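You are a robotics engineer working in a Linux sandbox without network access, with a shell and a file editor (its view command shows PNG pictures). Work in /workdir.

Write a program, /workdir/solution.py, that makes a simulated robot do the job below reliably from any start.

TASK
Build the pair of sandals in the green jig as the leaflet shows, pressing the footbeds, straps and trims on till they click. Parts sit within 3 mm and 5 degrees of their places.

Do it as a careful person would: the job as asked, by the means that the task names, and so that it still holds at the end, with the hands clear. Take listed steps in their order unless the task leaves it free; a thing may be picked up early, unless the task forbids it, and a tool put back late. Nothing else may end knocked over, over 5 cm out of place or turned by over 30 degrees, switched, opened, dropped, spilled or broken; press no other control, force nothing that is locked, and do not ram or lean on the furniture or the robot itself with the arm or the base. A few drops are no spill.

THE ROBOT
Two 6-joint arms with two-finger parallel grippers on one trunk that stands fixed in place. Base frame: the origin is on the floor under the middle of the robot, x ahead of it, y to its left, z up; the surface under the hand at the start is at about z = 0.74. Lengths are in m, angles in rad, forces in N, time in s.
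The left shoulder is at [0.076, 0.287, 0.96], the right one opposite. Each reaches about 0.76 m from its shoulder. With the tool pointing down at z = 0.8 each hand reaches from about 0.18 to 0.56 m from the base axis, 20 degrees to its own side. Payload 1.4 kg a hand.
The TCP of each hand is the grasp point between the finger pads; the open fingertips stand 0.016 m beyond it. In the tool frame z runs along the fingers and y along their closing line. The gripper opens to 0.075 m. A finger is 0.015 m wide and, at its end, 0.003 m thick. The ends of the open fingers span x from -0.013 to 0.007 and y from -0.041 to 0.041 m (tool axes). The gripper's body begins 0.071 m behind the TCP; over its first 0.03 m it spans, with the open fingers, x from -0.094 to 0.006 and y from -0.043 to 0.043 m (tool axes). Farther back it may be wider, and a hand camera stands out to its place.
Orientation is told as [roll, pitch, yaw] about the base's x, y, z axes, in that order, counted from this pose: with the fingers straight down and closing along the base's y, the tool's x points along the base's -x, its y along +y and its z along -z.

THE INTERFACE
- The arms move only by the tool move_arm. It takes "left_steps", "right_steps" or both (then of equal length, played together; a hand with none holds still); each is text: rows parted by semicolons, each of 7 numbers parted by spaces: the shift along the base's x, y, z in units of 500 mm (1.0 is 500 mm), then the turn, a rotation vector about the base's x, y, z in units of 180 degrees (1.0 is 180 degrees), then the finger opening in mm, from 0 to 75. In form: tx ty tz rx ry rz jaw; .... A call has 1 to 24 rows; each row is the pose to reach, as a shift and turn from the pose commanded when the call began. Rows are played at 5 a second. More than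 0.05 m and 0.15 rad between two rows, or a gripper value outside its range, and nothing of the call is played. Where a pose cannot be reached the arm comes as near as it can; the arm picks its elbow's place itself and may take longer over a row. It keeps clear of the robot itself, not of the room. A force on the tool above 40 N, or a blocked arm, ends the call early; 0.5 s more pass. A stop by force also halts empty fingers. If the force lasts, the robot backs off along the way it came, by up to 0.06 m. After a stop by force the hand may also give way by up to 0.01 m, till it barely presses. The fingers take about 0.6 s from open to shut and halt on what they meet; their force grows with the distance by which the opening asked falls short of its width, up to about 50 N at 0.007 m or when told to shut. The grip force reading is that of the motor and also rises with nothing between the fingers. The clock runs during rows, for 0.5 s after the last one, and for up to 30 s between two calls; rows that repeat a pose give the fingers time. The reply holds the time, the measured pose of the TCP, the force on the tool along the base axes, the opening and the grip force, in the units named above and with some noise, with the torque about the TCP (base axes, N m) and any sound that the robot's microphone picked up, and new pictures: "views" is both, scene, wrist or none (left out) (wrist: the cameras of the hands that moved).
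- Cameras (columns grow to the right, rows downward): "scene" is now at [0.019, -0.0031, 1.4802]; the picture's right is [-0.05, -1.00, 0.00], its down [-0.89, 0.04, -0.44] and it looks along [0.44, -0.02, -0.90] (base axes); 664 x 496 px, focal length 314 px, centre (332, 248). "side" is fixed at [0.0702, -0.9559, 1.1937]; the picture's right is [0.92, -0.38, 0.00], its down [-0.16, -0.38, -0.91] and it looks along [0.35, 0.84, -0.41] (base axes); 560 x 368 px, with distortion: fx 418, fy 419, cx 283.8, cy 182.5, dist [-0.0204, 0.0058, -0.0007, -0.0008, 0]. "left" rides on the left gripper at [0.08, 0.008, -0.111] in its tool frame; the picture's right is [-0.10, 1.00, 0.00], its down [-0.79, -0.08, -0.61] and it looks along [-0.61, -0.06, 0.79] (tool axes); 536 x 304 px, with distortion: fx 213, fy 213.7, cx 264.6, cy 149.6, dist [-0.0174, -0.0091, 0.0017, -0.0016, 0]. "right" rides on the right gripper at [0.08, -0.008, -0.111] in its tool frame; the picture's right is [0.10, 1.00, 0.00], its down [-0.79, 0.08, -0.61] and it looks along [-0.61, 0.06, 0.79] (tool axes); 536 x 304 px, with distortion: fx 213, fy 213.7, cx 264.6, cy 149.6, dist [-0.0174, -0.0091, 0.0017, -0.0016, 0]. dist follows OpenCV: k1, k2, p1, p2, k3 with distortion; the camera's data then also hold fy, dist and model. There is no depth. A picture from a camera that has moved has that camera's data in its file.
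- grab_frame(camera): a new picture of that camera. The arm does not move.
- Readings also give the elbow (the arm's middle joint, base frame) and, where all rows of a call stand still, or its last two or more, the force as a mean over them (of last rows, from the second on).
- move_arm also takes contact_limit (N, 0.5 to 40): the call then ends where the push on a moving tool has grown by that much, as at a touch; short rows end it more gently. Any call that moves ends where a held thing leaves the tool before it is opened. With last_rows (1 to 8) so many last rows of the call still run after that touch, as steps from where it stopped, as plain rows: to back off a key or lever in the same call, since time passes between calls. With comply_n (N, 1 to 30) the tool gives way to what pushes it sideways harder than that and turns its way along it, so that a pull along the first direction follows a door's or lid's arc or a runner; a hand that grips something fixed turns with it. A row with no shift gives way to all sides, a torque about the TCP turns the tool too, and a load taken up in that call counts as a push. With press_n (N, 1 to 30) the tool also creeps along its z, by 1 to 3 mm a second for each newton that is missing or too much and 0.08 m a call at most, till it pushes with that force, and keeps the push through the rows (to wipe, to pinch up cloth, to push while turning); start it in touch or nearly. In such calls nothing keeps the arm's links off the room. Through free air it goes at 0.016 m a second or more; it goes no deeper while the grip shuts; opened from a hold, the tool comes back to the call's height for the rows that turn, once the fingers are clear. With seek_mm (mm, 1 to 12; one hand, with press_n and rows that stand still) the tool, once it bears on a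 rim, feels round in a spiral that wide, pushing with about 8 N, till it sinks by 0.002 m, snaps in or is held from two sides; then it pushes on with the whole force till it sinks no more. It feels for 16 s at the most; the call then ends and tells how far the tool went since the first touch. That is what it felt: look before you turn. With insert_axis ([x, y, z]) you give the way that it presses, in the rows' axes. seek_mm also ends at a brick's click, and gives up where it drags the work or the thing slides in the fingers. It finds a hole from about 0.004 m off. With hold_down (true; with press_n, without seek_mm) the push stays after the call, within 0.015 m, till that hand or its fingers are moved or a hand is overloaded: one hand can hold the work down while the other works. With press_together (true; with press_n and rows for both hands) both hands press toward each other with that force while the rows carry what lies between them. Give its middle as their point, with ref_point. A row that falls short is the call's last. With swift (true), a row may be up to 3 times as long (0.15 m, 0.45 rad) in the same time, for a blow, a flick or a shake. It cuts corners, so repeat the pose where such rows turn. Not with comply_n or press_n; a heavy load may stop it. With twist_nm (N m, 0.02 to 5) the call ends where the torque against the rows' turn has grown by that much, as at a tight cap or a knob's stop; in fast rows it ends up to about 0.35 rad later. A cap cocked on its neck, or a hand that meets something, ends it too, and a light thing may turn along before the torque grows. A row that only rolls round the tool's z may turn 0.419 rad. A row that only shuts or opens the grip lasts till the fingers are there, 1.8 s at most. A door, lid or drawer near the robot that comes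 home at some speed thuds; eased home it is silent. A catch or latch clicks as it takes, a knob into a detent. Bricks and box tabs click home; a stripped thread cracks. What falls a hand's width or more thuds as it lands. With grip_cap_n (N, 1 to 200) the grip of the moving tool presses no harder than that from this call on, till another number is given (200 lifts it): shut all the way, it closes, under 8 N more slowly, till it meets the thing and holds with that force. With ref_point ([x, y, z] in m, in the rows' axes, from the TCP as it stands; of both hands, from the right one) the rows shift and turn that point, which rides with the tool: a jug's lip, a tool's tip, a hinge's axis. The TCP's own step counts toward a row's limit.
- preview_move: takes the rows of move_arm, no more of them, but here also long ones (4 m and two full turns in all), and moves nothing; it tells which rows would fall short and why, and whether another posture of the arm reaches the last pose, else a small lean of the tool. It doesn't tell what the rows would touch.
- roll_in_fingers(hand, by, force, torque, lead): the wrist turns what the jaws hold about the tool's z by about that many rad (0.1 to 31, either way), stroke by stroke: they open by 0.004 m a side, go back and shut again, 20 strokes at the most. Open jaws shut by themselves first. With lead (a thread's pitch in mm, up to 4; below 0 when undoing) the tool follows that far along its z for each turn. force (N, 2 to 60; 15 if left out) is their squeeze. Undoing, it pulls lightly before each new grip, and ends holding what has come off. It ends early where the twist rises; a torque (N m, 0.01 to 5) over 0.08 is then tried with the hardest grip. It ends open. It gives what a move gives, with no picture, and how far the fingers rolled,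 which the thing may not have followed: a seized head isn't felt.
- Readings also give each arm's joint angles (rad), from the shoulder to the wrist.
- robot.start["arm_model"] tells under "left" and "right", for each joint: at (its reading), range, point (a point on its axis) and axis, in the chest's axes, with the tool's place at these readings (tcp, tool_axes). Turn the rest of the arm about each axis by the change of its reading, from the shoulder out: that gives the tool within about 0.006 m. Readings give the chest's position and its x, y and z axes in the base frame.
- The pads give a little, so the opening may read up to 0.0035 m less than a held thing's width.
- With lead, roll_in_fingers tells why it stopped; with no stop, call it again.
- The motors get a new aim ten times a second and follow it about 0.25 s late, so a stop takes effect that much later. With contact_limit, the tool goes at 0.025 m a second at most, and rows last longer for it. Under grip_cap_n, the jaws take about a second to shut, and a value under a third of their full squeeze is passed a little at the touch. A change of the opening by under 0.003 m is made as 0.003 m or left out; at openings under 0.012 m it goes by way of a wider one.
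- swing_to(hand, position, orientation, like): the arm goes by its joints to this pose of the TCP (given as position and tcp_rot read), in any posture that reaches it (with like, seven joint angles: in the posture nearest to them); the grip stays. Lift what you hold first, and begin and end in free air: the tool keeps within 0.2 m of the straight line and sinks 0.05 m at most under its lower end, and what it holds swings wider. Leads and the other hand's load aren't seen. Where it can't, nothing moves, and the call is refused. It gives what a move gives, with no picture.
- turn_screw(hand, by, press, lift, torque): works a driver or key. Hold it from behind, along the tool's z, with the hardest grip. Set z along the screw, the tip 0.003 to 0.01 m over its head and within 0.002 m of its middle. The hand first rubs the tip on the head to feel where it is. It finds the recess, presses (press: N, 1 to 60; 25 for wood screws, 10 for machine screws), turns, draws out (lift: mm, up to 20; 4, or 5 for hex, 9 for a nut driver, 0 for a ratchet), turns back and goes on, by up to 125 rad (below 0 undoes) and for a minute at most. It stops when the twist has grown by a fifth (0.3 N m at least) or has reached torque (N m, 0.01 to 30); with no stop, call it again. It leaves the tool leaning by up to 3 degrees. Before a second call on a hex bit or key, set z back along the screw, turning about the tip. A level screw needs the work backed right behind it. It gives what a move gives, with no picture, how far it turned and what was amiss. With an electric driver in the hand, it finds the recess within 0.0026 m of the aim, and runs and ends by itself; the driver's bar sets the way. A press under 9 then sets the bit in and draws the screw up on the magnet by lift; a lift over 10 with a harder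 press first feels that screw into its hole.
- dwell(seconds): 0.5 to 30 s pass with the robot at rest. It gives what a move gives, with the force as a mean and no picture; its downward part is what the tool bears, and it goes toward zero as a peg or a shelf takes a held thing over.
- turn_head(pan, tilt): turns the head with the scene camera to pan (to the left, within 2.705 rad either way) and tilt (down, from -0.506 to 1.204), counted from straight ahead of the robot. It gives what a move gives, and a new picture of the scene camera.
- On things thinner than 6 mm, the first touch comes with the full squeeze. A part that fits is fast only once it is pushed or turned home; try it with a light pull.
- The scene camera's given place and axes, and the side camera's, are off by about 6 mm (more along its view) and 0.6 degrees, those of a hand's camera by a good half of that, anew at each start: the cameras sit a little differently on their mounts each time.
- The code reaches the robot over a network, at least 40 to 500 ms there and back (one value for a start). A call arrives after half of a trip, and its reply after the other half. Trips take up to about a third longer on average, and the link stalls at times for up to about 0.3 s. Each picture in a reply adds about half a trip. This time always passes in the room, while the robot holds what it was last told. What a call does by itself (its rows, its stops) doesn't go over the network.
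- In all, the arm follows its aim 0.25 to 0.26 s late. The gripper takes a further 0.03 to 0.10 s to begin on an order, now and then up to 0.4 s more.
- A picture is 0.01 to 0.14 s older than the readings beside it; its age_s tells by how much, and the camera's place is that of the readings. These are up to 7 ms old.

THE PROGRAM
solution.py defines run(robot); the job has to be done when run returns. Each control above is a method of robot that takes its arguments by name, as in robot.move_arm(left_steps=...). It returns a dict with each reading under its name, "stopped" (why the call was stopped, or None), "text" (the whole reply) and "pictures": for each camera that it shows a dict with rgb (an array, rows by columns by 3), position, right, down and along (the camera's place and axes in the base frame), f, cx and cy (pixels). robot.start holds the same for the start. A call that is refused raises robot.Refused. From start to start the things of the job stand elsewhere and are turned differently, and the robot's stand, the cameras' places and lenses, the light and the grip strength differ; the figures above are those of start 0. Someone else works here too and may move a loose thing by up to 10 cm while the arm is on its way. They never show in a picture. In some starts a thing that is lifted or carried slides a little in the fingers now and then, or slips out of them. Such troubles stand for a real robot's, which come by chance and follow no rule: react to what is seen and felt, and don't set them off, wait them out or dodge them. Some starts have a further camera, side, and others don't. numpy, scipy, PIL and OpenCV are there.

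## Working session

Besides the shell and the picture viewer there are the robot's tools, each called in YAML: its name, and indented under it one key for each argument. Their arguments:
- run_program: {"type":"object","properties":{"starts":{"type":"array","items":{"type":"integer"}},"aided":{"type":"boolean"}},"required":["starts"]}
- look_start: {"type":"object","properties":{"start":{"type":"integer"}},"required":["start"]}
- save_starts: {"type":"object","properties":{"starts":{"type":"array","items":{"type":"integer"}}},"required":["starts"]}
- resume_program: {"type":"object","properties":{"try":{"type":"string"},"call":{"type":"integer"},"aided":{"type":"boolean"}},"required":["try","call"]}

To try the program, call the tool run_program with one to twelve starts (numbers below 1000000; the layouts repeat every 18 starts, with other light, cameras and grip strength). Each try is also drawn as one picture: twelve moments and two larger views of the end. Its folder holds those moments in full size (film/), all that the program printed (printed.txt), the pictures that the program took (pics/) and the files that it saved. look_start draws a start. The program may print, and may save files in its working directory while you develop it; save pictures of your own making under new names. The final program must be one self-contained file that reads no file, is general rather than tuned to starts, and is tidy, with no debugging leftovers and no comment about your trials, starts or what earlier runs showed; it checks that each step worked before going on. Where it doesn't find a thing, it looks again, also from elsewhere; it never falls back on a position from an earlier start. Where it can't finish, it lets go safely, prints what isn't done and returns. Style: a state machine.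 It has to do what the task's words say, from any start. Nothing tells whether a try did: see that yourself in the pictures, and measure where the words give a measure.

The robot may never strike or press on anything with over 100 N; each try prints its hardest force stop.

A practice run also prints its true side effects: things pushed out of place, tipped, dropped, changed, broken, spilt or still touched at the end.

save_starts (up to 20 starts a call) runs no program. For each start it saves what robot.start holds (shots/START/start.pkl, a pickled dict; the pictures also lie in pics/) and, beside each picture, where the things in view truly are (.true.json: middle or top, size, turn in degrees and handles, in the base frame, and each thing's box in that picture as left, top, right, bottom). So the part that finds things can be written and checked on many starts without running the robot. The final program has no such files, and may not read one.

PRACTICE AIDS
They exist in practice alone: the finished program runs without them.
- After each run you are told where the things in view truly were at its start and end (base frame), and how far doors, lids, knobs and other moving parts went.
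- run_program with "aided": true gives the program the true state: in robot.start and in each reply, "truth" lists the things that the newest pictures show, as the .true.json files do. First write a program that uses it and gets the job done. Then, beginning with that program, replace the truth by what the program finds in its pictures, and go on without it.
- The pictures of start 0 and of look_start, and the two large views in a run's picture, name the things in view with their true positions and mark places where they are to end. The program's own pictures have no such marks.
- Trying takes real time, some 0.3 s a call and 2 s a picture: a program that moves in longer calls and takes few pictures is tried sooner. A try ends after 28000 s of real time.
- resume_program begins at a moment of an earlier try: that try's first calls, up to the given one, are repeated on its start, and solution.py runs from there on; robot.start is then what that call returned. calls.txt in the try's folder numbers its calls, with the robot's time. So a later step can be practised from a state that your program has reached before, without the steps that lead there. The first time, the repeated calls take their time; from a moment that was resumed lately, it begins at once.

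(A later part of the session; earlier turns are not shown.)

```bash
cd /workdir; cat src/g_arm.py; cat x/tap.py
```

```text
# ---------------------------------------------------------------- where the hands truly are

WIDEST = 0.075
BACKLASH = 0.003
# Of each joint: its offset, its give under load (rad per N m) and its lag behind the last motion.
USUAL_ERRORS = np.array([[0, 0, 0, 0, 0, 0], [0, 0.7, 0.5, 9, 12, 7.5], [-2, 0, 0, 0, -1, -1]]) / 1000
ERROR_SPREADS = np.array([[20, 15, 15, 40, 40, 40], [0.01, 1, 1.5, 4, 4, 3], [1, 0.3, 0.3, 0.5, 1, 1]]) / 1000
# The same for how far the readings trail the command, and how much that scatters from move to move.
USUAL_LAGS = np.array([[0, 0, 0, 0, 0, 0], [0, 0, 0, 0, 0, 0], [2.2, 7, 5, 3, 0.8, 3]]) / 1000
LAG_SPREADS = np.array([[5, 6, 6, 6, 6, 6], [0, 1.5, 2, 5, 5, 5], [1, 3, 3, 2, 1, 1.5]]) / 1000
LAG_SCATTER = np.array([1, 2, 3.5, 2.5, 1, 1]) / 1000


def box(x0, x1, y0, y1, z0, z1):
    return np.array(list(itertools.product((x0, x1), (y0, y1), (z0, z1)))) * MM


class Arm:
    """One arm: its readings, what it was last told, and the errors that lie between readings and truth."""

    def __init__(self, side, reply):
        self.side, self.name = side, NAMES[side]
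        self.errors, self.base, self.local = USUAL_ERRORS, np.eye(4), np.eye(4)
        self.joints, self.slack, self.load = None, np.zeros(6), np.zeros(6)
        self.read(reply)
        self.aim, self.jaw, self.adrift = self.joints, min(self.opening, WIDEST), False
        self.lags, self.lag_covariance = USUAL_LAGS, LAG_SPREADS.T[:, None] ** 2 * np.eye(3)
        self.learnt_at = self.joints
        self.given_mount = invert(chain(side, self.joints)[0]) @ Picture(reply["pictures"][self.name]).pose
        self.fingertips = Estimate(invert(self.given_mount), reframe(self.given_mount) @ spread((2.2, 2.2, 4.5), 0.2))
        self.mount = self.given_mount

    def read(self, reply):
        rotation = pose(Rotation.from_euler("xyz", reply[self.name + "_tcp_rot"]).as_matrix())
        self.follow(shift(*reply[self.name + "_position"]) @ rotation @ DOWNWARD)
        self.opening = reply[self.name + "_grip_width"]
        self.force = np.array(reply[self.name + "_contact_force"])

    def follow(self, reading):
        joints = solve(self.side, reading)
        if self.joints is not None:
            self.slack = np.clip(self.slack + (joints - self.joints) / BACKLASH, -1, 1)
        self.joints = joints

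    def causes(self, joints):
        slack = np.clip(self.slack + (joints - self.joints) / BACKLASH, -1, 1)
        return np.array([np.ones(6), weight_torques(self.side, joints) + self.load, slack])

    @property
    def tool(self):
        joints = self.joints + (self.errors * self.causes(self.joints)).sum(0)
        return self.local @ self.base @ chain(self.side, joints)[0]

    @property
    def fingers(self):
        return fingers(self.tool, self.opening)

    def joints_for(self, tool):
        """The readings at which the tool truly has this pose."""
        true = solve(self.side, invert(self.local @ self.base) @ tool)
        joints = true - (self.errors * self.causes(self.joints)).sum(0)
        return true - (self.errors * self.causes(joints)).sum(0)

    def rough_joints(self, tools):
        """The same for many poses, without the errors that depend on load."""
        return solve(self.side, invert(self.base) @ tools) - self.errors[0]

    def aim_for(self, joints):
        return joints + (self.lags * self.causes(joints)).sum(0)

    def torques(self, joints, force):
        """What an upward force on the fingertips does about each joint."""
        return torques(self.side, joints, apply(chain(self.side, joints)[0], (0, 0, 0.008)), (0, 0, force))

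    def pushing_aim(self, joints, slack, force):
        """The command that makes the hand push straight down in this posture."""
        lag = (self.lags * [np.ones(6), weight_torques(self.side, joints), slack]).sum(0)
        return joints + lag - self.torques(joints, force) / STIFFNESS

    def balls(self, joints):
        """The links and the hand in one or many postures."""
        tools = self.base @ chain(self.side, joints + self.errors[0])[0]
        return np.concatenate([link_balls(self.side, joints), carry(tools, hand_balls(self.jaw or self.opening))], -2)

    def learn_lag(self):
        """A Kalman step for each joint, after a move through free air."""
        causes = self.causes(self.joints).T
        self.lag_covariance[:, 0, 0] += (min(0.3 + 2 * abs(self.joints - self.learnt_at).max(), 1.2) * LAG_SCATTER) ** 2
        self.learnt_at = self.joints
        pull = np.einsum("jab,jb->ja", self.lag_covariance, causes)
        gain = pull / ((pull * causes).sum(1) + LAG_SCATTER ** 2)[:, None]
        miss = np.clip(self.aim - self.aim_for(self.joints), -0.02, 0.02)
        self.lags = self.lags + (gain * miss[:, None]).T
        self.lag_covariance = self.lag_covariance - gain[:, :, None] * pull[:, None]

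    def picture(self, reply):
        picture = Picture(reply["pictures"][self.name])
        self.follow(picture.pose @ invert(self.given_mount))
        picture.pose = self.tool @ self.mount
        width = 500 * self.opening + 27
        picture.block(apply(self.tool, box(-94, 8, -width, width, -56, -110)), 2)
        picture.block(apply(self.tool, box(-94, 8, -45, 45, -66, -130)), 2)
        return picture

    def find_fingers(self, picture):
        """Measures how the camera sits on the hand, from the fingers' outlines."""
        found = fit([picture], fingers(np.eye(4), self.opening), picture.pose @ self.fingertips.pose,
                    self.fingertips.doubt)
        if found.support > 0.6:
            self.fingertips = Estimate(invert(picture.pose) @ found.pose, found.doubt, found.support)
            self.mount = invert(self.fingertips.pose)
        self.view = picture.without(fingers(picture.pose @ self.fingertips.pose, self.opening))


class Calibration:
    """Finds the arms' errors and the jig's pose from all that the hands' cameras have seen of the jig.

    The unknowns: six of the jig and the trunk, then for each arm its joints' errors, its camera and its base.
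    """

    JIG_DOUBT = spread((15, 15, 0), (0, 0, 2))[:, [0, 1, 5]]
    TRUNK_DOUBT = reframe(shift(z=LINKS[0, 2])) @ spread((0, 0, 4), (0.5, 1.2, 0))[:, 2:5]
    OWN = {1: slice(6, 36), -1: slice(36, 66)}

    def __init__(self, arms, jig):
        self.arms, self.first_guess, self.jig = arms, jig, jig
        self.sightings = []
        self.state, self.covariance = np.zeros(66), np.eye(66)

    @staticmethod
    def base_doubt(arm):
        return reframe(shift(*LINKS[0] * (1, arm.side, 1))) @ spread(2, 0.25)

    def predict(self, arm, joints, causes):
        """The jig as the camera should see it, how that depends on the unknowns, and its scatter."""
        joints = joints + (arm.errors * causes).sum(0)
        tool = arm.base @ chain(arm.side, joints)[0]
        at_base, at_tool = reframe(invert(self.jig) @ arm.base), reframe(invert(self.jig) @ tool)
        motions = at_base @ screws(arm.side, joints)
        slopes = np.zeros((6, len(self.state)))
        slopes[:, :6] = np.c_[self.JIG_DOUBT, -at_base @ self.TRUNK_DOUBT]
        slopes[:, self.OWN[arm.side]] = np.hstack([*(-motions * (causes * ERROR_SPREADS)[:, None]),
                                                   at_tool @ arm.fingertips.doubt, -at_base @ self.base_doubt(arm)])
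        scatter = np.c_[motions * (0.0008, 0.0003, 0.0003, 0.0005, 0.0006, 0.0006), at_tool @ spread(0.25, 0.08)]
        return invert(tool @ arm.mount) @ self.jig, slopes, scatter @ scatter.T

    def doubt(self, arm):
        """How unsure the jig's pose is from where the camera stands now."""
        _, slopes, scatter = self.predict(arm, arm.joints, arm.causes(arm.joints))
        return np.linalg.cholesky(slopes @ self.covariance @ slopes.T + scatter)

    def gain(self, arm, joints):
        """How much a look from this posture would tell."""
        _, slopes, scatter = self.predict(arm, joints, arm.causes(joints))
        noise = scatter + spread(0.5, 0.2) ** 2
        return np.linalg.slogdet(slopes @ self.covariance @ slopes.T + noise)[1] - np.linalg.slogdet(noise)[1]

    def add(self, arm, picture, found):
        self.sightings.append((arm, arm.joints, arm.causes(arm.joints), invert(picture.pose) @ found.pose,
                               found.doubt @ found.doubt.T))
        for _ in range(2 if len(self.sightings) < 12 else 1):
            self.improve()

    def improve(self):
        information, pull = np.eye(len(self.state)), -self.state
        for arm, joints, causes, seen, noise in self.sightings:
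            due, slopes, scatter = self.predict(arm, joints, causes)
            miss = to_vector(invert(due) @ seen)
            weights = np.linalg.inv(noise + scatter)
            if len(self.sightings) > 12:
                weights /= 1 + miss @ weights @ miss / 40
            information += slopes.T @ weights @ slopes
            pull = pull + slopes.T @ weights @ miss
        self.covariance = np.linalg.inv(information)
        self.state = self.state + self.covariance @ pull
        self.jig = self.first_guess @ from_vector(self.JIG_DOUBT @ self.state[:3])
        for arm in self.arms:
            errors, camera, base = np.split(self.state[self.OWN[arm.side]], (18, 24))
            arm.errors = USUAL_ERRORS + errors.reshape(3, 6) * ERROR_SPREADS
            arm.mount = invert(arm.fingertips.pose @ from_vector(arm.fingertips.doubt @ camera))
            arm.base = from_vector(self.TRUNK_DOUBT @ self.state[3:6] + self.base_doubt(arm) @ base)


# ---------------------------------------------------------------- moving

class Rig:
    """The robot's controls, told in true poses."""

    def __init__(self, robot):
        self.robot = robot
        self.arms = {side: Arm(side, robot.start) for side in SIDES}
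        self.snaps = 0

    def call(self, control, **arguments):
        reply = getattr(self.robot, control)(**arguments)
        for arm in self.arms.values():
            arm.read(reply)
        self.snaps += reply["text"].count("snap")
        return reply

    def play(self, arm, postures, **options):
        """Sends postures as rows."""
        for batch in np.array_split(np.clip(postures, *RANGE), (len(postures) + 23) // 24):
            start, *tools = chain(arm.side, [arm.aim, *batch])[0]
            rows = [[*offset(start, tool) / np.repeat((0.5, np.pi), 3), arm.jaw / MM] for tool in tools]
            text = "; ".join(" ".join(f"{value:.6f}" for value in row) for row in rows)
            reply = self.call("move_arm", **{arm.name + "_steps": text}, **options)
            arm.aim = batch[-1]
            if reply["stopped"] or "commanded pose" in reply["text"] or "out of reach" in reply["text"]:
                arm.adrift = True
                raise Trouble(f"the {arm.name} arm was stopped: {reply['stopped'] or 'it does not reach there'}")

    def sweep(self, arm, aims, pace=0.04):
        """Goes through these commands, by the joints, in rows of at most `pace`."""
        postures = [arm.aim]
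        for aim in aims:
            tools = chain(arm.side, np.linspace(postures[-1], aim, 21))[0]
            steps = np.array([offset(a, b) for a, b in zip(tools, tools[1:])])
            count = 20 * max(norm(steps[:, :3]).max() / pace, norm(steps[:, 3:]).max() / 0.135)
            postures += list(np.linspace(postures[-1], aim, int(count) + 2)[1:])
        self.play(arm, postures[1:])

    def arrive(self, arm):
        """Checks a move through free air, and learns from it."""
        miss = offset(*chain(arm.side, [arm.aim, arm.aim_for(arm.joints)])[0])
        if norm(miss[:3]) > 0.02 or norm(miss[3:]) > 0.08:
            arm.adrift = True
            raise Trouble(f"the {arm.name} arm fell short of its aim")
        arm.learn_lag()

    def glide(self, arm, tools, pace=0.02, free=True):
        """Goes to a pose, or through several, in straight lines."""
        arm.load = np.zeros(6)
        corners, poses = [arm.tool, *np.reshape(tools, (-1, 4, 4))], []
        for start, end in zip(corners, corners[1:]):
            way = offset(start, end)
            shares = np.linspace(0, 1, int(max(norm(way[:3]) / 0.02, norm(way[3:]) / 0.1)) + 2)[1:]
            poses += [displaced(start, way * share) for share in shares]
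        self.sweep(arm, [arm.aim_for(arm.joints_for(tool)) for tool in poses], pace)
        if free:
            self.arrive(arm)

    def steer(self, arm, tool, across=1 * MM, upright=2 * MM, tries=3, pace=0.02):
        """Glides to a pose, and corrects till it is near enough."""
        for _ in range(tries):
            self.glide(arm, tool, pace)
            miss = offset(arm.tool, tool)
            if norm(miss[:2]) < across and abs(miss[2]) < upright:
                break

    def lower(self, arm, tool, pace):
        """Goes down to a pose in which the hand may touch the bench, and corrects where it is beside it or too high."""
        self.glide(arm, tool, pace, free=False)
        for _ in range(2):
            miss = offset(arm.tool, tool)
            if miss[2] > -7 * MM and (norm(miss[:2]) > 1.8 * MM or miss[2] < -1 * MM):
                self.sweep(arm, [arm.aim + arm.joints_for(tool) - arm.joints])
        if offset(arm.tool, tool)[2] < -4.5 * MM:
            self.glide(arm, hovering(tool), 0.01)
            raise Trouble(f"something is in the way of the {arm.name} hand")

    def grip(self, arm, opening, force=200):
        arm.jaw = min(opening, WIDEST)
        self.play(arm, [arm.aim] * 3, grip_cap_n=force)

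    def bear_down(self, arm, tool, *forces):
        """Pushes straight down with each force in turn on what the hand rests on, keeping the hand over this pose."""
        tool, aims = shift(z=arm.tool[2, 3] - tool[2, 3]) @ tool, []
        for force in forces:
            arm.load = arm.torques(arm.joints, force)
            aims.append(arm.pushing_aim(arm.joints_for(tool), np.zeros(6), force))
        self.sweep(arm, aims, 0.016)

    def stroke(self, arm, tool, points, force):
        """Leans on the work at a pose, and goes through points around it."""
        slack, before, aims = arm.slack, arm.joints, []
        for row, point in enumerate(points[[0, 0, 0, *range(len(points))]]):
            joints = arm.joints_for(shift(*point) @ tool)
            slack, before = np.clip(slack + (joints - before) / BACKLASH, -1, 1), joints
            aims.append(arm.pushing_aim(joints, slack, force * min(row / 2, 1)))
        self.play(arm, aims)

    def take_stock(self, arm):
        """Sets the command anew, where a stop has left it unknown."""
        arm.load, arm.aim, arm.adrift = np.zeros(6), arm.joints, False
        aim = np.clip(arm.aim_for(arm.joints), *RANGE)
        reading = chain(arm.side, aim)[0]
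        angles = Rotation.from_matrix((reading @ DOWNWARD)[:3, :3]).as_euler("xyz")
        with contextlib.suppress(self.robot.Refused):
            self.call("swing_to", hand=arm.name, position=reading[:3, 3].tolist(), orientation=angles.tolist())
            arm.aim = aim

    def look(self, arm):
        reply = self.robot.grab_frame(camera=arm.name)
        self.snaps += reply["text"].count("snap")
        return arm.picture(reply)

    def scan(self, arm):
        """A hand's picture of the bench, with the fingers and the robot's stand left out."""
        picture = self.look(arm).without(arm.fingers)
        local = apply(invert(picture.pose), STAND_SKIN)
        picture.block(STAND_SKIN[(abs(local[:, :2]) < 1.7 * local[:, 2:]).all(1)], 0)
        return picture

# ---- development wrapper: logs every call, traces states, can replay a log
import pickle,time,os,traceback,resource
np.set_printoptions(precision=1,suppress=True,linewidth=200)
class Tap:
    def __init__(s,robot,folder=None,upto=None):
        s.r=robot;s.Refused=getattr(robot,'Refused',ZeroDivisionError);s.folder=folder
        s.old=pickle.load(open(folder+'/log.pkl','rb'))[:None if upto is None else upto+1] if folder else []
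        s.log=[];s.start=s.keep('start',{},s.load(0) if folder else robot.start);s.clock=0
    def load(s,k):
        o=dict(s.old[k]['o'])
        o['pictures']={c:dict(p,rgb=cv2.imdecode(p['rgb'],1)) for c,p in o.get('pictures',{}).items()}
        return o
    def keep(s,n,a,o):
        q=dict(o);q['pictures']={c:dict(p,rgb=cv2.imencode('.png',np.asarray(p['rgb']))[1]) for c,p in (o.get('pictures') or {}).items()}
        s.log.append(dict(n=n,a=a,o=q));s.clock=o.get('clock',getattr(s,'clock',0));return o
    def __getattr__(s,n):
        def f(**a):
            k=len(s.log)
            if k<len(s.old):
                if s.old[k]['n']!=n: raise SystemExit('replay diverges at %d: %s, was %s'%(k,n,s.old[k]['n']))
                return s.keep(n,a,s.load(k))
            if s.r is None: raise SystemExit('log ends')
            return s.keep(n,a,getattr(s.r,n)(**a))
        return f
    def save(s): pickle.dump(s.log,open('log.pkl','wb'))
STATES='survey calibrate search choose approach take inspect rest hand_over align insert press release verify recover finish push drag take_trim lift bring withdraw'.split()
def trace(job,tap,out):
    def say(*a): print('%4d %4.0fs'%(len(tap.log)-1,tap.clock),*a,file=out,flush=True)
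    job.say=say
    def wrap(name,f):
        def g():
            t=time.process_time()
            try: return f()
            except Trouble as e: say('!!',name,e);raise
            finally:
                x=''
                if name in('survey','calibrate','search') and job.place: x='missing '+' '.join(k for k,s in job.place.missing())
                if name=='choose' and job.pick: x=('EARLY ' if job.early else '')+('STRAY ' if job.part.stray else '')+('DRAG ' if any(job.pick.slide) else '')+'w %.0f '%(job.pick.grasp.width*1000)+'%s side %d arm %d at %s tilt %.0f'%(job.part.kind,job.side,job.arm.side,job.part.centre*1000,np.degrees(np.arccos(np.clip(-(job.part.pose@job.pick.grasp.tool)[2,2],-1,1))))
                if name=='inspect' and job.hold and job.step: x='%s w=%.1f'%(job.step.action,job.hold.arm.opening*1000)
                if name=='verify': x='%s'%(misfit(job.part.kind,job.goal,job.part.pose)*1000)
                if name in('insert','press','push'): x='snaps %d'%(job.rig.snaps-job.snaps)
                if name=='choose': x+=' rss %d'%(resource.getrusage(0).ru_maxrss/1024)
                say(name,x,'cpu %.0f'%(time.process_time()-t))
        return g
    for name in STATES:
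        if hasattr(job,name): setattr(job,name,wrap(name,getattr(job,name)))
    def spy(obj,name,fmt):
        f=getattr(obj,name)
        def g(*a,**k):
            r=f(*a,**k);say('   ',name,fmt(r,*a));return r
        setattr(obj,name,g)
    spy(job,'measure',lambda r:'%s aim %s'%(to_vector(r)*1000,job.aim*1000))
    spy(job.rig,'bear_down',lambda r,arm,T,F,*a:'%s snaps %d %s f %s'%(F,job.snapped,offset(T,arm.tool)*1000,arm.force))
    spy(job.rig,'lower',lambda r,arm,T,*a:offset(T,arm.tool)*1000)
    global fit
    find=Backdrop.find
    def found(B,identity,near,*a):
        t=time.process_time();r=find(B,identity,near,*a)
        say('    rummage',identity[0],r and '%s tilt %.0f sc %.2f sup %.2f %s'%(r.centre*1000,np.degrees(np.arccos(np.clip(r.pose[2,2],-1,1))),r.score,r.support,{k:round(float(v),2) for k,v in r.info.items()}),'cpu %.0f'%(time.process_time()-t));return r
    Backdrop.find=found
    plain=fit
    def seen(pictures,bodies,frame,doubt,*a,**k):
        r=plain(pictures,bodies,frame,doubt,*a,**k);import sys;who=sys._getframe(1).f_code.co_name
        if who=='hunt': who='' if sys._getframe(1).f_lineno<hunt.__code__.co_firstlineno+10 else sys._getframe(2).f_code.co_name
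        if who not in('','examine'):
            say('    fit',who,'%.2f %d'%(r.support,r.length),to_vector(invert(frame)@r.pose)*1000)
            if HOOK: HOOK(len(tap.log)-1,who,pictures[0],bodies,r,a[0] if a else ())
        return r
    fit=seen
DROPS={};HOOK=None;REPLAY=(None,None);STOP=None
def dropper(job,tap):
    rng=np.random.default_rng(int(abs(tap.start['left_position'][0]+tap.start['right_position'][1]*7)*1e5));travel=job.pilot.travel;play=job.rig.play;count={}
    def t(arm,tool):
        h=job.hold
        if h and h.arm is arm and count.get(h.kind,0)<2 and rng.random()<DROPS.get(h.kind,0):
            count[h.kind]=count.get(h.kind,0)+1
            def p(arm,postures,**o):
                job.rig.play=play;n=max(2,int(len(postures)*rng.uniform(.35,1.05)));w=arm.opening
                play(arm,postures[:n-1],**o);arm.jaw=min(w+.014,WIDEST)
                try: play(arm,(list(postures[n-1:])+[postures[-1]]*3)[:3]);job.rig.grip(arm,WIDEST);job.rig.grip(arm,0)
                except Trouble: pass
                arm.adrift=True;raise Trouble('test drop of the %s at %s'%(h.kind,h.pose[:3,3]*1000))
            job.rig.play=p
        return travel(arm,tool)
    job.pilot.travel=t
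def run(robot):
    tap=Tap(robot,*REPLAY);job=Assembly(tap);trace(job,tap,open('trace.txt','w'))
    if STOP:
        choose=job.choose;job.choose=lambda:job.finish if STOP(job) else choose()
    if DROPS: dropper(job,tap)
    try: job.run()
    finally: tap.save()
```

```bash
cd /workdir; ls runs/035_start139 | head -20; grep -v "    fit" runs/035_start139/trace.txt | sed -n 1,400p | cut -c1-200 | awk 'NR>60' | head -220
```

```text
calls.txt
film
film.png
log.pkl
pics
printed.txt
solution.py
trace.txt
 139  316s     lower [ 1.3 -0.2 -0.2  1.2 -1.7  1.6]
 142  322s take  cpu 0
 143  324s lift  cpu 0
 144  324s inspect fit w=55.8 cpu 0
 147  329s     measure [-1.  -0.4 40.4  7.   8.5 -6.7] aim [0. 0.]
 147  329s bring  cpu 0
 149  331s     measure [-0.6 -2.1 28.3 -1.6  3.3 -1. ] aim [0. 0.]
 152  334s align  cpu 0
 154  338s     bear_down 4 snaps 0 [-0.6 -1.7 19.7 -4.9  3.3 -0.7] f [2.5 2.5 0.2]
 155  338s     measure [-2.5 -2.  17.7 -5.5  9.6 -5.4] aim [0. 0.]
 156  341s insert snaps 0 cpu 0
 158  345s release  cpu 0
 159  345s verify [ 0.  -0.2  0.7  2.2 -1.8  5.8] cpu 0
 159  345s search missing  cpu 0
 159  345s choose w 56 footbed side -1 arm -1 at [ 524.3 -403.8  745.4] tilt 10 rss 183 cpu 0
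 161  350s approach  cpu 1
 166  357s     lower [ 0.   1.3 -0.4  1.5 -0.  -1.9]
 169  363s take  cpu 0
 170  365s lift  cpu 0
 171  365s inspect fit w=55.8 cpu 0
 174  370s     measure [-0.7  1.5 21.8  7.2  6.4 -2.9] aim [0. 0.]
 174  370s bring  cpu 0
 176  371s     measure [ 2.1 -1.8 12.3 -6.3 -3.9 -5.9] aim [0. 0.]
 179  375s align  cpu 0
 181  378s     bear_down 4 snaps 0 [ 0.2 -1.3  6.3 -1.5 -4.9  1. ] f [0.8 0.  3.4]
 182  378s     measure [-0.1 -0.7  6.3 -0.   5.3  2. ] aim [0. 0.]
 182  378s insert snaps 0 cpu 0
 183  381s withdraw  cpu 0
 185  382s     measure [ 2.   0.5 13.5  0.7 -7.5  0.8] aim [1.  0.2]
 186  383s align  cpu 0
 188  386s     bear_down 4 snaps 0 [ 0.6 -0.1  6.3 -2.5 -2.4  0.7] f [-2.2 -1.9  1.9]
 189  386s     measure [ 1.9  0.3  6.2 -2.8  5.6 -0.3] aim [1.  0.2]
 189  386s insert snaps 0 cpu 0
 190  389s withdraw  cpu 0
 192  390s     measure [-0.4 -1.  13.  -3.7  4.9 -1.6] aim [-0.8  0.5]
 193  391s align  cpu 0
 195  395s     bear_down 4 snaps 0 [-0.3  0.2  2.4 -0.7  0.  -0. ] f [3.4 1.1 4. ]
 196  395s     measure [-0.8  0.9  1.5  2.   2.8  1.5] aim [-0.8  0.5]
 196  395s insert snaps 0 cpu 0
 197  396s     bear_down 6 snaps 0 [-0.3 -0.   1.6 -1.9 -0.2  0.4] f [-0.8 -0.8  5.5]
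 198  398s     bear_down 11 snaps 0 [ 0.   0.1  1.8  0.4 -3.4  2. ] f [3.6 1.8 5.2]
 199  400s     bear_down 16 snaps 0 [-0.1 -0.   1.5 -0.8 -1.  -0.3] f [-3.1 -1.2  4.2]
 200  403s     bear_down 22 snaps 1 [ 0.3 -0.1  0.7 -2.7 -1.6  0.8] f [-0.6  0.2  3.9]
 201  404s     bear_down 1 snaps 1 [ 0.3 -0.1  1.   0.8 -7.1 -0.3] f [-0.2  1.2  1.1]
 201  404s press snaps 1 cpu 0
 203  408s release  cpu 0
 204  408s verify [-1.4  0.9  0.7 -2.4  7.3 -0.6] cpu 0
 204  408s search missing  cpu 0
 204  408s choose w 56 footbed side 1 arm 1 at [536.4 505.7 745.4] tilt 10 rss 183 cpu 0
 208  420s approach  cpu 1
 213  426s     lower [-0.9  0.6 -0.6  2.3  1.1  3.8]
 216  431s take  cpu 0
 217  433s lift  cpu 0
 218  433s inspect fit w=55.8 cpu 0
 221  439s     measure [-1.1  1.2 19.8  2.   6.4 -1.7] aim [0. 0.]
 221  439s bring  cpu 0
 223  441s     measure [ 0.5  0.3 14.2 -2.4  1.7  0.6] aim [0. 0.]
 224  442s align  cpu 0
 226  445s     bear_down 4 snaps 0 [ 0.8  0.4  2.1  1.  -1.7  1.5] f [-0.7  1.1  1.5]
 227  445s     measure [ 0.5  0.3  2.2 -0.9 -3.5 -0. ] aim [0. 0.]
 227  445s insert snaps 0 cpu 0
 228  447s     bear_down 6 snaps 0 [ 0.7  0.4  2.1  1.1 -2.2 -0.6] f [-0.1  0.2  4.7]
 229  448s     bear_down 11 snaps 0 [ 0.8  0.2  2.2  1.3 -0.4  0.5] f [-0.1  0.   2.9]
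 230  450s     bear_down 16 snaps 0 [ 1.   0.5  1.8  3.1 -2.1  0.1] f [-2.9  1.5  5. ]
 231  453s     bear_down 22 snaps 1 [ 0.9  0.6  0.7  3.  -3.3 -1.4] f [-3.2  0.7  3.5]
 232  454s     bear_down 1 snaps 1 [ 1.2  0.3  1.1  1.5 -4.2 -1.1] f [ 2.2 -0.6  1. ]
 232  454s press snaps 1 cpu 0
 234  458s release  cpu 0
 235  458s verify [ 0.4 -0.2  1.4  6.4 -0.9 -3.2] cpu 0
 235  458s search missing  cpu 0
 235  458s choose w 65 toe side 1 arm 1 at [326.2 368.3 761. ] tilt 27 rss 193 cpu 0
 237  462s approach  cpu 1
 241  467s     lower [-1.3 -0.1 -0.7 -3.5  2.4  3.2]
 244  473s take  cpu 0
 245  475s lift  cpu 0
 246  475s inspect fit w=63.0 cpu 0
 249  480s     measure [-0.5  1.2 22.3  8.6  1.9  1.3] aim [0. 0.]
 249  480s bring  cpu 0
 251  482s     measure [-0.4 -0.6 13.1 -7.  -8.8  9. ] aim [0. 0.]
 253  485s align  cpu 0
 255  488s     measure [-0.4  0.2  2.5 -1.   3.4 -2.9] aim [0. 0.]
 255  488s insert snaps 0 cpu 0
 256  490s     bear_down 6 snaps 0 [ 0.7 -0.5  1.7 -3.6 -2.2 -5.3] f [-0.4 -0.5  5.7]
 257  492s     bear_down 11 snaps 0 [ 0.8 -0.3  2.  -1.9 -2.4 -4.7] f [-1.  -0.2  5.4]
 258  495s     bear_down 16 snaps 1 [ 1.7 -0.1  1.3 -0.9 -7.3 -0.7] f [ 6.3 -3.5  6.2]
 259  496s     bear_down 1 snaps 1 [ 1.1  0.2  1.2  1.7 -3.4  1.2] f [ 3.4 -1.2  2.5]
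 259  496s press snaps 1 cpu 0
 261  500s release  cpu 0
 262  500s verify [ 0.4 -0.1  0.6  4.4  6.5  1.1] cpu 0
 262  500s search missing  cpu 0
 262  500s choose w 3 toe side -1 arm -1 at [ 333.1 -241.   752. ] tilt 0 rss 267 cpu 1
 266  512s approach  cpu 1
 270  518s     lower [-0.8 -0.9 -0.7 -5.2  0.9 -2.7]
 273  523s take  cpu 0
 274  524s lift  cpu 0
 275  524s inspect pass w=2.5 cpu 1
 279  535s !! hand_over test drop of the toe at [486.4  19.8 865.9]
 279  535s hand_over  cpu 0
 281  538s recover  cpu 0
 283  542s !! inspect the toe is not held as it should be
 283  542s inspect  cpu 0
 283  542s recover  cpu 0
 285  547s     rummage toe None cpu 16
 285  547s search missing toe cpu 18
 287  568s     rummage toe [526.7  34.6 776.6] tilt 166 sc 0.44 sup 0.68 {'col': 4.8, 'nov': 0.79, 'vis': 0.68, 'pen': -4.45, 'gap': -27.85, 'len': 155.1} cpu 10
 287  568s search missing  cpu 13
 287  568s search missing  cpu 0
 287  568s choose STRAY w 3 toe side -1 arm 1 at [526.7  34.6 776.6] tilt 42 rss 290 cpu 1
 292  596s approach  cpu 1
 296  601s     lower [-0.7  0.4  0.2  1.6 -1.7  1. ]
 299  606s take  cpu 0
 300  608s lift  cpu 0
 301  608s inspect pass w=2.9 cpu 1
 310  628s !! hand_over the right arm was stopped: it does not reach there
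 310  628s hand_over  cpu 1
 312  631s recover  cpu 0
 313  631s inspect pass w=2.9 cpu 2
 330  671s hand_over  cpu 1
 331  671s inspect pass w=2.5 cpu 1
 344  702s hand_over  cpu 1
 345  702s inspect fit w=63.0 cpu 0
 349  711s !! bring test drop of the toe at [567.3 -25.7 821.4]
 349  711s bring  cpu 0
 351  714s recover  cpu 0
 353  717s !! inspect the toe is not held as it should be
 353  717s inspect  cpu 0
 353  717s recover  cpu 0
 355  721s     rummage toe None cpu 15
 355  721s search missing toe cpu 17
 357  742s     rummage toe [565.8 -24.9 803.6] tilt 2 sc 0.59 sup 0.74 {'col': 44.15, 'nov': 0.81, 'vis': 0.98, 'pen': 5.62, 'gap': -5.67, 'len': 261.4} cpu 6
 357  742s search missing  cpu 10
 357  742s search missing  cpu 0
 357  742s choose STRAY w 65 toe side -1 arm -1 at [565.8 -24.9 803.6] tilt 37 rss 290 cpu 0
 361  764s     rummage toe None cpu 12
 361  764s !! approach the toe is not where it was seen
 361  764s approach  cpu 14
 361  764s recover  cpu 0
 363  783s     rummage toe None cpu 4
 363  783s search missing toe cpu 7
 365  793s     rummage toe None cpu 8
 365  793s search missing toe cpu 11
 368  812s     rummage toe [563.9 -26.5 804.4] tilt 116 sc 0.62 sup 0.86 {'col': 34.78, 'nov': 0.73, 'vis': 0.98, 'pen': 5.44, 'gap': -5.44, 'len': 105.96} cpu 3
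 368  812s search missing  cpu 15
 368  812s search missing  cpu 0
 368  812s choose STRAY w 3 toe side -1 arm -1 at [563.9 -26.5 804.4] tilt 35 rss 305 cpu 1
 371  835s     rummage toe None cpu 10
 371  835s !! approach the toe is not where it was seen
 371  835s approach  cpu 12
 371  835s recover  cpu 0
 373  852s     rummage toe [560.9 -25.9 807.8] tilt 7 sc 0.32 sup 0.60 {'col': 31.83, 'nov': 0.69, 'vis': 0.58, 'pen': 2.83, 'gap': -2.83, 'len': 241.86} cpu 9
 373  852s search missing  cpu 11
 373  852s search missing  cpu 0
 373  852s choose STRAY w 65 toe side -1 arm -1 at [560.9 -25.9 807.8] tilt 48 rss 322 cpu 2
 375  868s approach  cpu 1
 379  873s     lower [ 0.3 -0.1 -0.1  1.9 -4.2 -1.4]
 382  878s take  cpu 0
 383  881s !! lift the right arm was stopped: stopped in row 6 (right hand): the held thing left the tool; the commanded pose is now the measured one
 383  881s lift  cpu 0
 385  883s recover  cpu 0
 387  887s !! inspect the toe is not held as it should be
 387  887s inspect  cpu 0
 387  887s recover  cpu 0
 389  892s     rummage toe None cpu 15
 389  892s search missing toe cpu 18
 391  916s     rummage toe None cpu 9
 391  916s search missing toe cpu 11
 394  933s     rummage toe [563.  -26.6 805.1] tilt 55 sc 0.64 sup 0.94 {'col': -20.88, 'nov': 0.69, 'vis': 1.0, 'pen': 3.86, 'gap': -3.91, 'len': 103.78} cpu 3
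 394  933s search missing  cpu 15
 394  933s search missing  cpu 0
 394  933s choose STRAY w 3 toe side -1 arm -1 at [563.  -26.6 805.1] tilt 35 rss 356 cpu 2
 397  958s     rummage toe None cpu 7
 397  958s approach  cpu 8
 401  971s     lower [ 0.5  0.3 -0.8 -2.5 -1.   0.4]
 408  983s !! take the right hand has missed the toe
 408  983s take  cpu 0
 408  983s recover  cpu 0
 410  987s     rummage toe [568.1 -42.6 817.4] tilt 146 sc 0.28 sup 0.51 {'col': 16.96, 'nov': 0.71, 'vis': 0.6, 'pen': -1.43, 'gap': 1.4, 'len': 219.14} cpu 4
 410  987s search missing  cpu 7
 410  987s search missing  cpu 0
 410  987s choose STRAY w 24 toe side -1 arm 1 at [568.1 -42.6 817.4] tilt 27 rss 383 cpu 2
 414 1009s     rummage toe [569.6 -24.9 796.8] tilt 91 sc 0.36 sup 0.64 {'col': -25.5, 'nov': 0.63, 'vis': 0.82, 'pen': 3.55, 'gap': -3.55, 'len': 218.13} cpu 3
 414 1009s approach  cpu 4
 414 1009s choose STRAY w 3 toe side -1 arm 1 at [569.6 -24.9 796.8] tilt 29 rss 383 cpu 1
 416 1018s     rummage toe None cpu 10
 416 1018s approach  cpu 11
 422 1037s     lower [ 0.5 -0.3  1.3  2.6  0.7  2.1]
 425 1042s take  cpu 0
 426 1044s lift  cpu 0
 427 1044s inspect pass w=2.9 cpu 2
 443 1079s hand_over  cpu 1
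 444 1079s inspect fit w=63.0 cpu 0
 447 1086s     measure [ 0.7 -1.3 22.2 -3.3  5.6  7.3] aim [0. 0.]
 447 1086s bring  cpu 0
 449 1087s     measure [-0.1 -1.  15.8 -0.9  1.5 -0.4] aim [0. 0.]
 452 1091s align  cpu 0
 454 1094s     bear_down 4 snaps 0 [ 0.5 -0.5 13.9 -3.6 -2.7 -2.2] f [-2.6 -1.4  3.4]
 455 1094s     measure [ 0.6 -0.2 13.8 -2.  -0.1 -1.5] aim [0. 0.]
 455 1094s insert snaps 0 cpu 0
 456 1097s withdraw  cpu 0
 458 1098s     measure [ 0.3  0.1 13.9  2.1 -5.2 -0.1] aim [-1.  0.]
 461 1102s align  cpu 0
 463 1105s     bear_down 4 snaps 0 [ 2.4  0.7 14.   3.1 -9.3 -0.6] f [0.7 1.3 3.8]
 464 1105s     measure [ 1.8  1.1 14.   3.4 -8.4 -1.4] aim [-1.  0.]
 464 1105s insert snaps 0 cpu 0
 465 1108s withdraw  cpu 0
 469 1111s     measure [ 0.9  1.3 13.9  5.1 -4.9 -6.8] aim [-1.2  0. ]
 472 1115s align  cpu 0
 474 1118s     bear_down 4 snaps 0 [  2.1   2.6  13.4  15.1 -16.4  -3.6] f [-2.8 -1.4  4.6]
 475 1118s     measure [  2.    2.3  13.8  16.4 -15.   -5. ] aim [-1.2  0. ]
 475 1118s insert snaps 0 cpu 0
 476 1121s withdraw  cpu 0
 480 1124s     measure [ 0.4  1.7 14.1  3.8 -5.9  4.2] aim [-1.2  0. ]
 483 1128s align  cpu 0
 485 1131s     bear_down 4 snaps 0 [ 0.8  2.4 13.1  8.6 -5.5  4.1] f [-5.  -2.6  5.2]
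 486 1131s     measure [ 1.   2.1 13.7 12.2 -4.8  1.4] aim [-1.2  0. ]
 486 1131s insert snaps 0 cpu 0
 487 1134s withdraw  cpu 0
 489 1135s     measure [-2.6 -0.3 14.  -3.   3.6 -0.9] aim [-1.2  0. ]
 492 1139s align  cpu 0
 494 1142s     bear_down 4 snaps 0 [-0.1  0.9 13.4  4.5 -1.5  3.9] f [0.3 0.5 7.2]
```

```bash
cd /workdir; for s in 140 142 146; do echo == $s; grep -v "    fit\|bear_down\|measure" runs/035_start$s/trace.txt | cut -c1-170 | awk '/flower|buckle|dome/{f=1} f' | grep -n "" | awk -F: '{print}' | grep -i "flower\|buckle\|dome\|!!" | grep -v "missing" | tail -32; done
```

```text
== 140
6:  40  144s choose EARLY w 33 buckle side 1 arm -1 at [ 251.2 -117.8  744.2] tilt 10 rss 289 cpu 1
111: 293  494s !! bring test drop of the toe at [ 455.5 -134.1  861.1]
114: 297  500s !! inspect the toe is not held as it should be
126: 316  548s !! bring test drop of the toe at [ 442.8 -148.7  834.6]
129: 320  553s !! inspect the toe is not held as it should be
252: 658 1094s choose w 26 flower side -1 arm -1 at [ 207.5 -185.3  744.5] tilt 0 rss 378 cpu 0
257: 674 1120s !! inspect there is no way to go on with the flower
262: 676 1123s choose w 26 flower side -1 arm -1 at [ 264.6 -230.1  744.5] tilt 10 rss 378 cpu 0
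270: 692 1144s !! inspect the flower is not held as it should be
275: 694 1149s choose w 28 flower side -1 arm -1 at [ 300.2 -207.5  744.5] tilt 44 rss 385 cpu 2
276: 696 1154s !! approach the flower is not where it was seen
281: 698 1159s choose w 28 flower side -1 arm -1 at [ 299.2 -207.3  744.5] tilt 44 rss 385 cpu 2
282: 700 1164s !! approach the flower is not where it was seen
287: 702 1170s choose w 28 flower side -1 arm -1 at [ 300.  -207.8  744.5] tilt 44 rss 385 cpu 2
288: 704 1176s !! approach the flower is not where it was seen
293: 706 1181s choose w 28 flower side -1 arm -1 at [ 299.7 -207.6  744.5] tilt 44 rss 385 cpu 2
294: 708 1188s !! approach the flower is not where it was seen
299: 710 1193s choose w 26 flower side -1 arm -1 at [ 301.3 -208.8  744.5] tilt 44 rss 385 cpu 2
300: 712 1198s !! approach the flower is not where it was seen
305: 714 1203s choose w 28 flower side -1 arm -1 at [ 299.9 -207.2  744.5] tilt 44 rss 385 cpu 2
306: 716 1209s !! approach the flower is not where it was seen
311: 718 1215s choose w 28 flower side -1 arm -1 at [ 299.6 -207.9  744.5] tilt 44 rss 388 cpu 2
312: 720 1221s !! approach the flower is not where it was seen
317: 722 1226s choose w 26 flower side -1 arm -1 at [ 299.8 -209.4  744.5] tilt 44 rss 388 cpu 2
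318: 724 1231s !! approach the flower is not where it was seen
323: 726 1236s choose w 28 flower side -1 arm -1 at [ 300.1 -210.1  744.5] tilt 10 rss 388 cpu 2
329: 743 1262s !! rest test drop of the flower at [ 417.3 -367.1  789. ]
332: 747 1268s !! inspect the flower is not held as it should be
== 142
437: 965 1964s choose w 16 dome side -1 arm -1 at [284.3 150.6 746. ] tilt 10 rss 396 cpu 0
467:1062 2120s !! align the dome does not go into its place in this grasp
472:1069 2134s choose w 16 dome side -1 arm -1 at [ 303.3 -266.6  746. ] tilt 10 rss 396 cpu 0
498:1140 2235s !! align the dome does not go into its place in this grasp
503:1147 2248s choose w 16 dome side -1 arm -1 at [ 307.5 -488.5  746. ] tilt 10 rss 396 cpu 0
504:1149 2252s !! approach the dome is not where it was seen
507:1151 2256s     rummage dome [ 307.  -483.6  746.7] tilt 51 sc 0.38 sup 0.59 {'col': 41.59, 'nov': 0.65, 'vis': 1.0, 'pen': 1.65, 'gap': -1.65, 'len': 51.77} cpu 1
510:1151 2256s choose STRAY w 16 dome side -1 arm -1 at [ 307.  -483.6  746.7] tilt 31 rss 396 cpu 0
511:1153 2261s     rummage dome [ 304.6 -483.   747.1] tilt 92 sc 0.67 sup 0.86 {'col': 27.02, 'nov': 0.77, 'vis': 1.0, 'pen': 0.65, 'gap': -0.65, 'len': 73.74} cpu 1
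513:1153 2261s choose STRAY DRAG w 0 dome side -1 arm -1 at [ 304.6 -483.   747.1] tilt 0 rss 411 cpu 3
514:1156 2273s     rummage dome None cpu 1
517:1161 2290s     rummage dome [ 319.4 -475.4  745.6] tilt 90 sc 0.57 sup 0.77 {'col': 30.54, 'nov': 0.74, 'vis': 1.0, 'pen': 2.13, 'gap': -2.13, 'len': 65.53} cpu 1
520:1161 2290s choose STRAY DRAG w 0 dome side -1 arm -1 at [ 319.4 -475.4  745.6] tilt 0 rss 416 cpu 3
521:1163 2298s     rummage dome None cpu 1
524:1169 2317s     rummage dome [ 334.5 -466.7  747.3] tilt 90 sc 0.50 sup 0.69 {'col': 39.56, 'nov': 0.72, 'vis': 1.0, 'pen': 0.44, 'gap': -0.44, 'len': 60.32} cpu 1
527:1169 2317s choose STRAY DRAG w 0 dome side -1 arm -1 at [ 334.5 -466.7  747.3] tilt 0 rss 416 cpu 3
528:1171 2326s     rummage dome [ 335.5 -466.8  745.3] tilt 93 sc 0.37 sup 0.52 {'col': 27.0, 'nov': 0.72, 'vis': 1.0, 'pen': 2.45, 'gap': -2.45, 'len': 92.19} cpu 1
531:1176 2341s     rummage dome [ 342.7 -458.3  745.4] tilt 45 sc 0.47 sup 0.63 {'col': 4.34, 'nov': 0.74, 'vis': 1.0, 'pen': 2.8, 'gap': -2.8, 'len': 84.89} cpu 1
534:1176 2341s choose STRAY w 16 dome side -1 arm -1 at [ 342.7 -458.3  745.4] tilt 25 rss 416 cpu 0
535:1178 2348s     rummage dome [ 343.4 -461.6  742.3] tilt 91 sc 0.53 sup 0.72 {'col': 24.51, 'nov': 0.79, 'vis': 0.86, 'pen': 5.47, 'gap': -5.47, 'len': 87.49} cpu 1
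537:1178 2348s choose STRAY DRAG w 0 dome side -1 arm -1 at [ 343.4 -461.6  742.3] tilt 0 rss 419 cpu 3
538:1180 2356s     rummage dome [ 344.3 -460.7  745.9] tilt 88 sc 0.49 sup 0.63 {'col': 25.77, 'nov': 0.79, 'vis': 1.0, 'pen': 1.82, 'gap': -1.82, 'len': 97.8} cpu 1
541:1185 2370s     rummage dome [ 352.8 -467.8  751.4] tilt 44 sc 0.48 sup 0.66 {'col': 36.47, 'nov': 0.74, 'vis': 1.0, 'pen': -3.33, 'gap': 3.33, 'len': 80.2} cpu 1
544:1185 2370s choose STRAY w 16 dome side -1 arm -1 at [ 352.8 -467.8  751.4] tilt 25 rss 419 cpu 0
545:1188 2379s     rummage dome [ 354.3 -469.8  750.1] tilt 179 sc 0.55 sup 0.83 {'col': 53.66, 'nov': 0.71, 'vis': 0.89, 'pen': -5.13, 'gap': 5.13, 'len': 95.17} cpu 1
547:1188 2379s choose STRAY DRAG w 0 dome side -1 arm -1 at [ 354.3 -469.8  750.1] tilt 0 rss 419 cpu 3
548:1190 2388s     rummage dome None cpu 1
551:1195 2402s     rummage dome [ 358.5 -463.3  742.8] tilt 176 sc 0.55 sup 0.76 {'col': 43.45, 'nov': 0.73, 'vis': 1.0, 'pen': 2.53, 'gap': -2.53, 'len': 74.88} cpu 1
554:1195 2402s choose STRAY DRAG w 0 dome side -1 arm -1 at [ 358.5 -463.3  742.8] tilt 0 rss 419 cpu 3
555:1197 2413s     rummage dome None cpu 1
560:1202 2430s choose w 16 dome side -1 arm -1 at [ 364.6 -459.7  746. ] tilt 10 rss 419 cpu 0
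561:1204 2434s !! approach the dome is not where it was seen
== 146
391: 871 1551s !! take_trim something is in the way of the right hand
395: 871 1551s choose w 38 buckle side -1 arm 1 at [319.7  72.3 744.2] tilt 20 rss 395 cpu 1
397: 876 1566s !! take_trim the left arm was stopped: it does not reach there
401: 878 1568s choose w 38 buckle side -1 arm -1 at [320.3  68.5 744.2] tilt 20 rss 395 cpu 1
403: 886 1587s !! take_trim something is in the way of the right hand
407: 886 1587s choose w 38 buckle side -1 arm 1 at [320.3  68.5 744.2] tilt 20 rss 395 cpu 1
409: 894 1606s !! take_trim something is in the way of the left hand
413: 894 1606s choose w 38 buckle side -1 arm -1 at [319.6  66.8 744.2] tilt 20 rss 395 cpu 1
415: 904 1627s !! take_trim something is in the way of the right hand
419: 904 1627s choose w 38 buckle side -1 arm -1 at [318.4  69.8 744.2] tilt 30 rss 395 cpu 1
421: 910 1638s !! take_trim the right arm was stopped: it does not reach there
425: 912 1641s choose w 29 buckle side -1 arm 1 at [314.4  71.6 744.2] tilt 44 rss 395 cpu 1
456:1019 1826s !! align the buckle does not go into its place in this grasp
461:1026 1837s choose w 33 buckle side -1 arm -1 at [ 402.4 -239.2  744.2] tilt 20 rss 395 cpu 0
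467:1044 1868s !! bring test drop of the buckle at [492.5 -92.  853.3]
470:1048 1874s !! inspect the buckle is not held as it should be
473:1050 1878s     rummage buckle [ 466.9 -168.9  757.1] tilt 129 sc 0.46 sup 0.54 {'col': 42.94, 'nov': 0.86, 'vis': 1.0, 'pen': -4.11, 'gap': 4.11, 'len': 173.79} cpu 1
476:1050 1878s choose STRAY DRAG w 0 buckle side -1 arm -1 at [ 466.9 -168.9  757.1] tilt 0 rss 395 cpu 2
477:1052 1886s     rummage buckle [ 469.2 -159.8  757.4] tilt 127 sc 0.47 sup 0.52 {'col': 45.7, 'nov': 0.92, 'vis': 1.0, 'pen': -3.38, 'gap': 3.38, 'len': 402.57} cpu 1
479:1052 1886s choose STRAY DRAG w 0 buckle side -1 arm -1 at [ 469.2 -159.8  757.4] tilt 0 rss 395 cpu 2
480:1054 1892s     rummage buckle [ 468.3 -164.5  747.4] tilt 169 sc 0.52 sup 0.57 {'col': 41.62, 'nov': 0.91, 'vis': 1.0, 'pen': -1.15, 'gap': 1.15, 'len': 425.02} cpu 1
482:1054 1892s choose STRAY DRAG w 0 buckle side -1 arm -1 at [ 468.3 -164.5  747.4] tilt 0 rss 395 cpu 2
483:1056 1898s     rummage buckle [ 468.6 -162.3  751.6] tilt 130 sc 0.46 sup 0.54 {'col': 41.73, 'nov': 0.88, 'vis': 0.94, 'pen': 2.05, 'gap': -2.05, 'len': 442.28} cpu 1
485:1056 1898s choose STRAY DRAG w 0 buckle side -1 arm -1 at [ 468.6 -162.3  751.6] tilt 0 rss 395 cpu 2
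486:1058 1904s     rummage buckle [ 468.2 -162.5  749.4] tilt 133 sc 0.47 sup 0.51 {'col': 44.45, 'nov': 0.91, 'vis': 1.0, 'pen': 3.9, 'gap': -3.9, 'len': 425.17} cpu 1
491:1063 1918s choose w 29 buckle side -1 arm -1 at [ 487.1 -162.4  744.2] tilt 10 rss 395 cpu 0
517:1137 2008s !! align the buckle does not go into its place in this grasp
522:1144 2020s choose w 29 buckle side -1 arm -1 at [ 303.2 -320.5  744.2] tilt 29 rss 395 cpu 0
552:1247 2174s !! align the buckle does not go into its place in this grasp
557:1254 2184s choose w 33 buckle side -1 arm 1 at [ 388.4 -170.8  744.2] tilt 29 rss 395 cpu 0
559:1258 2197s choose w 33 buckle side -1 arm 1 at [ 387.7 -161.   744.2] tilt 29 rss 395 cpu 0
584:1323 2274s !! align the buckle does not go into its place in this grasp
```

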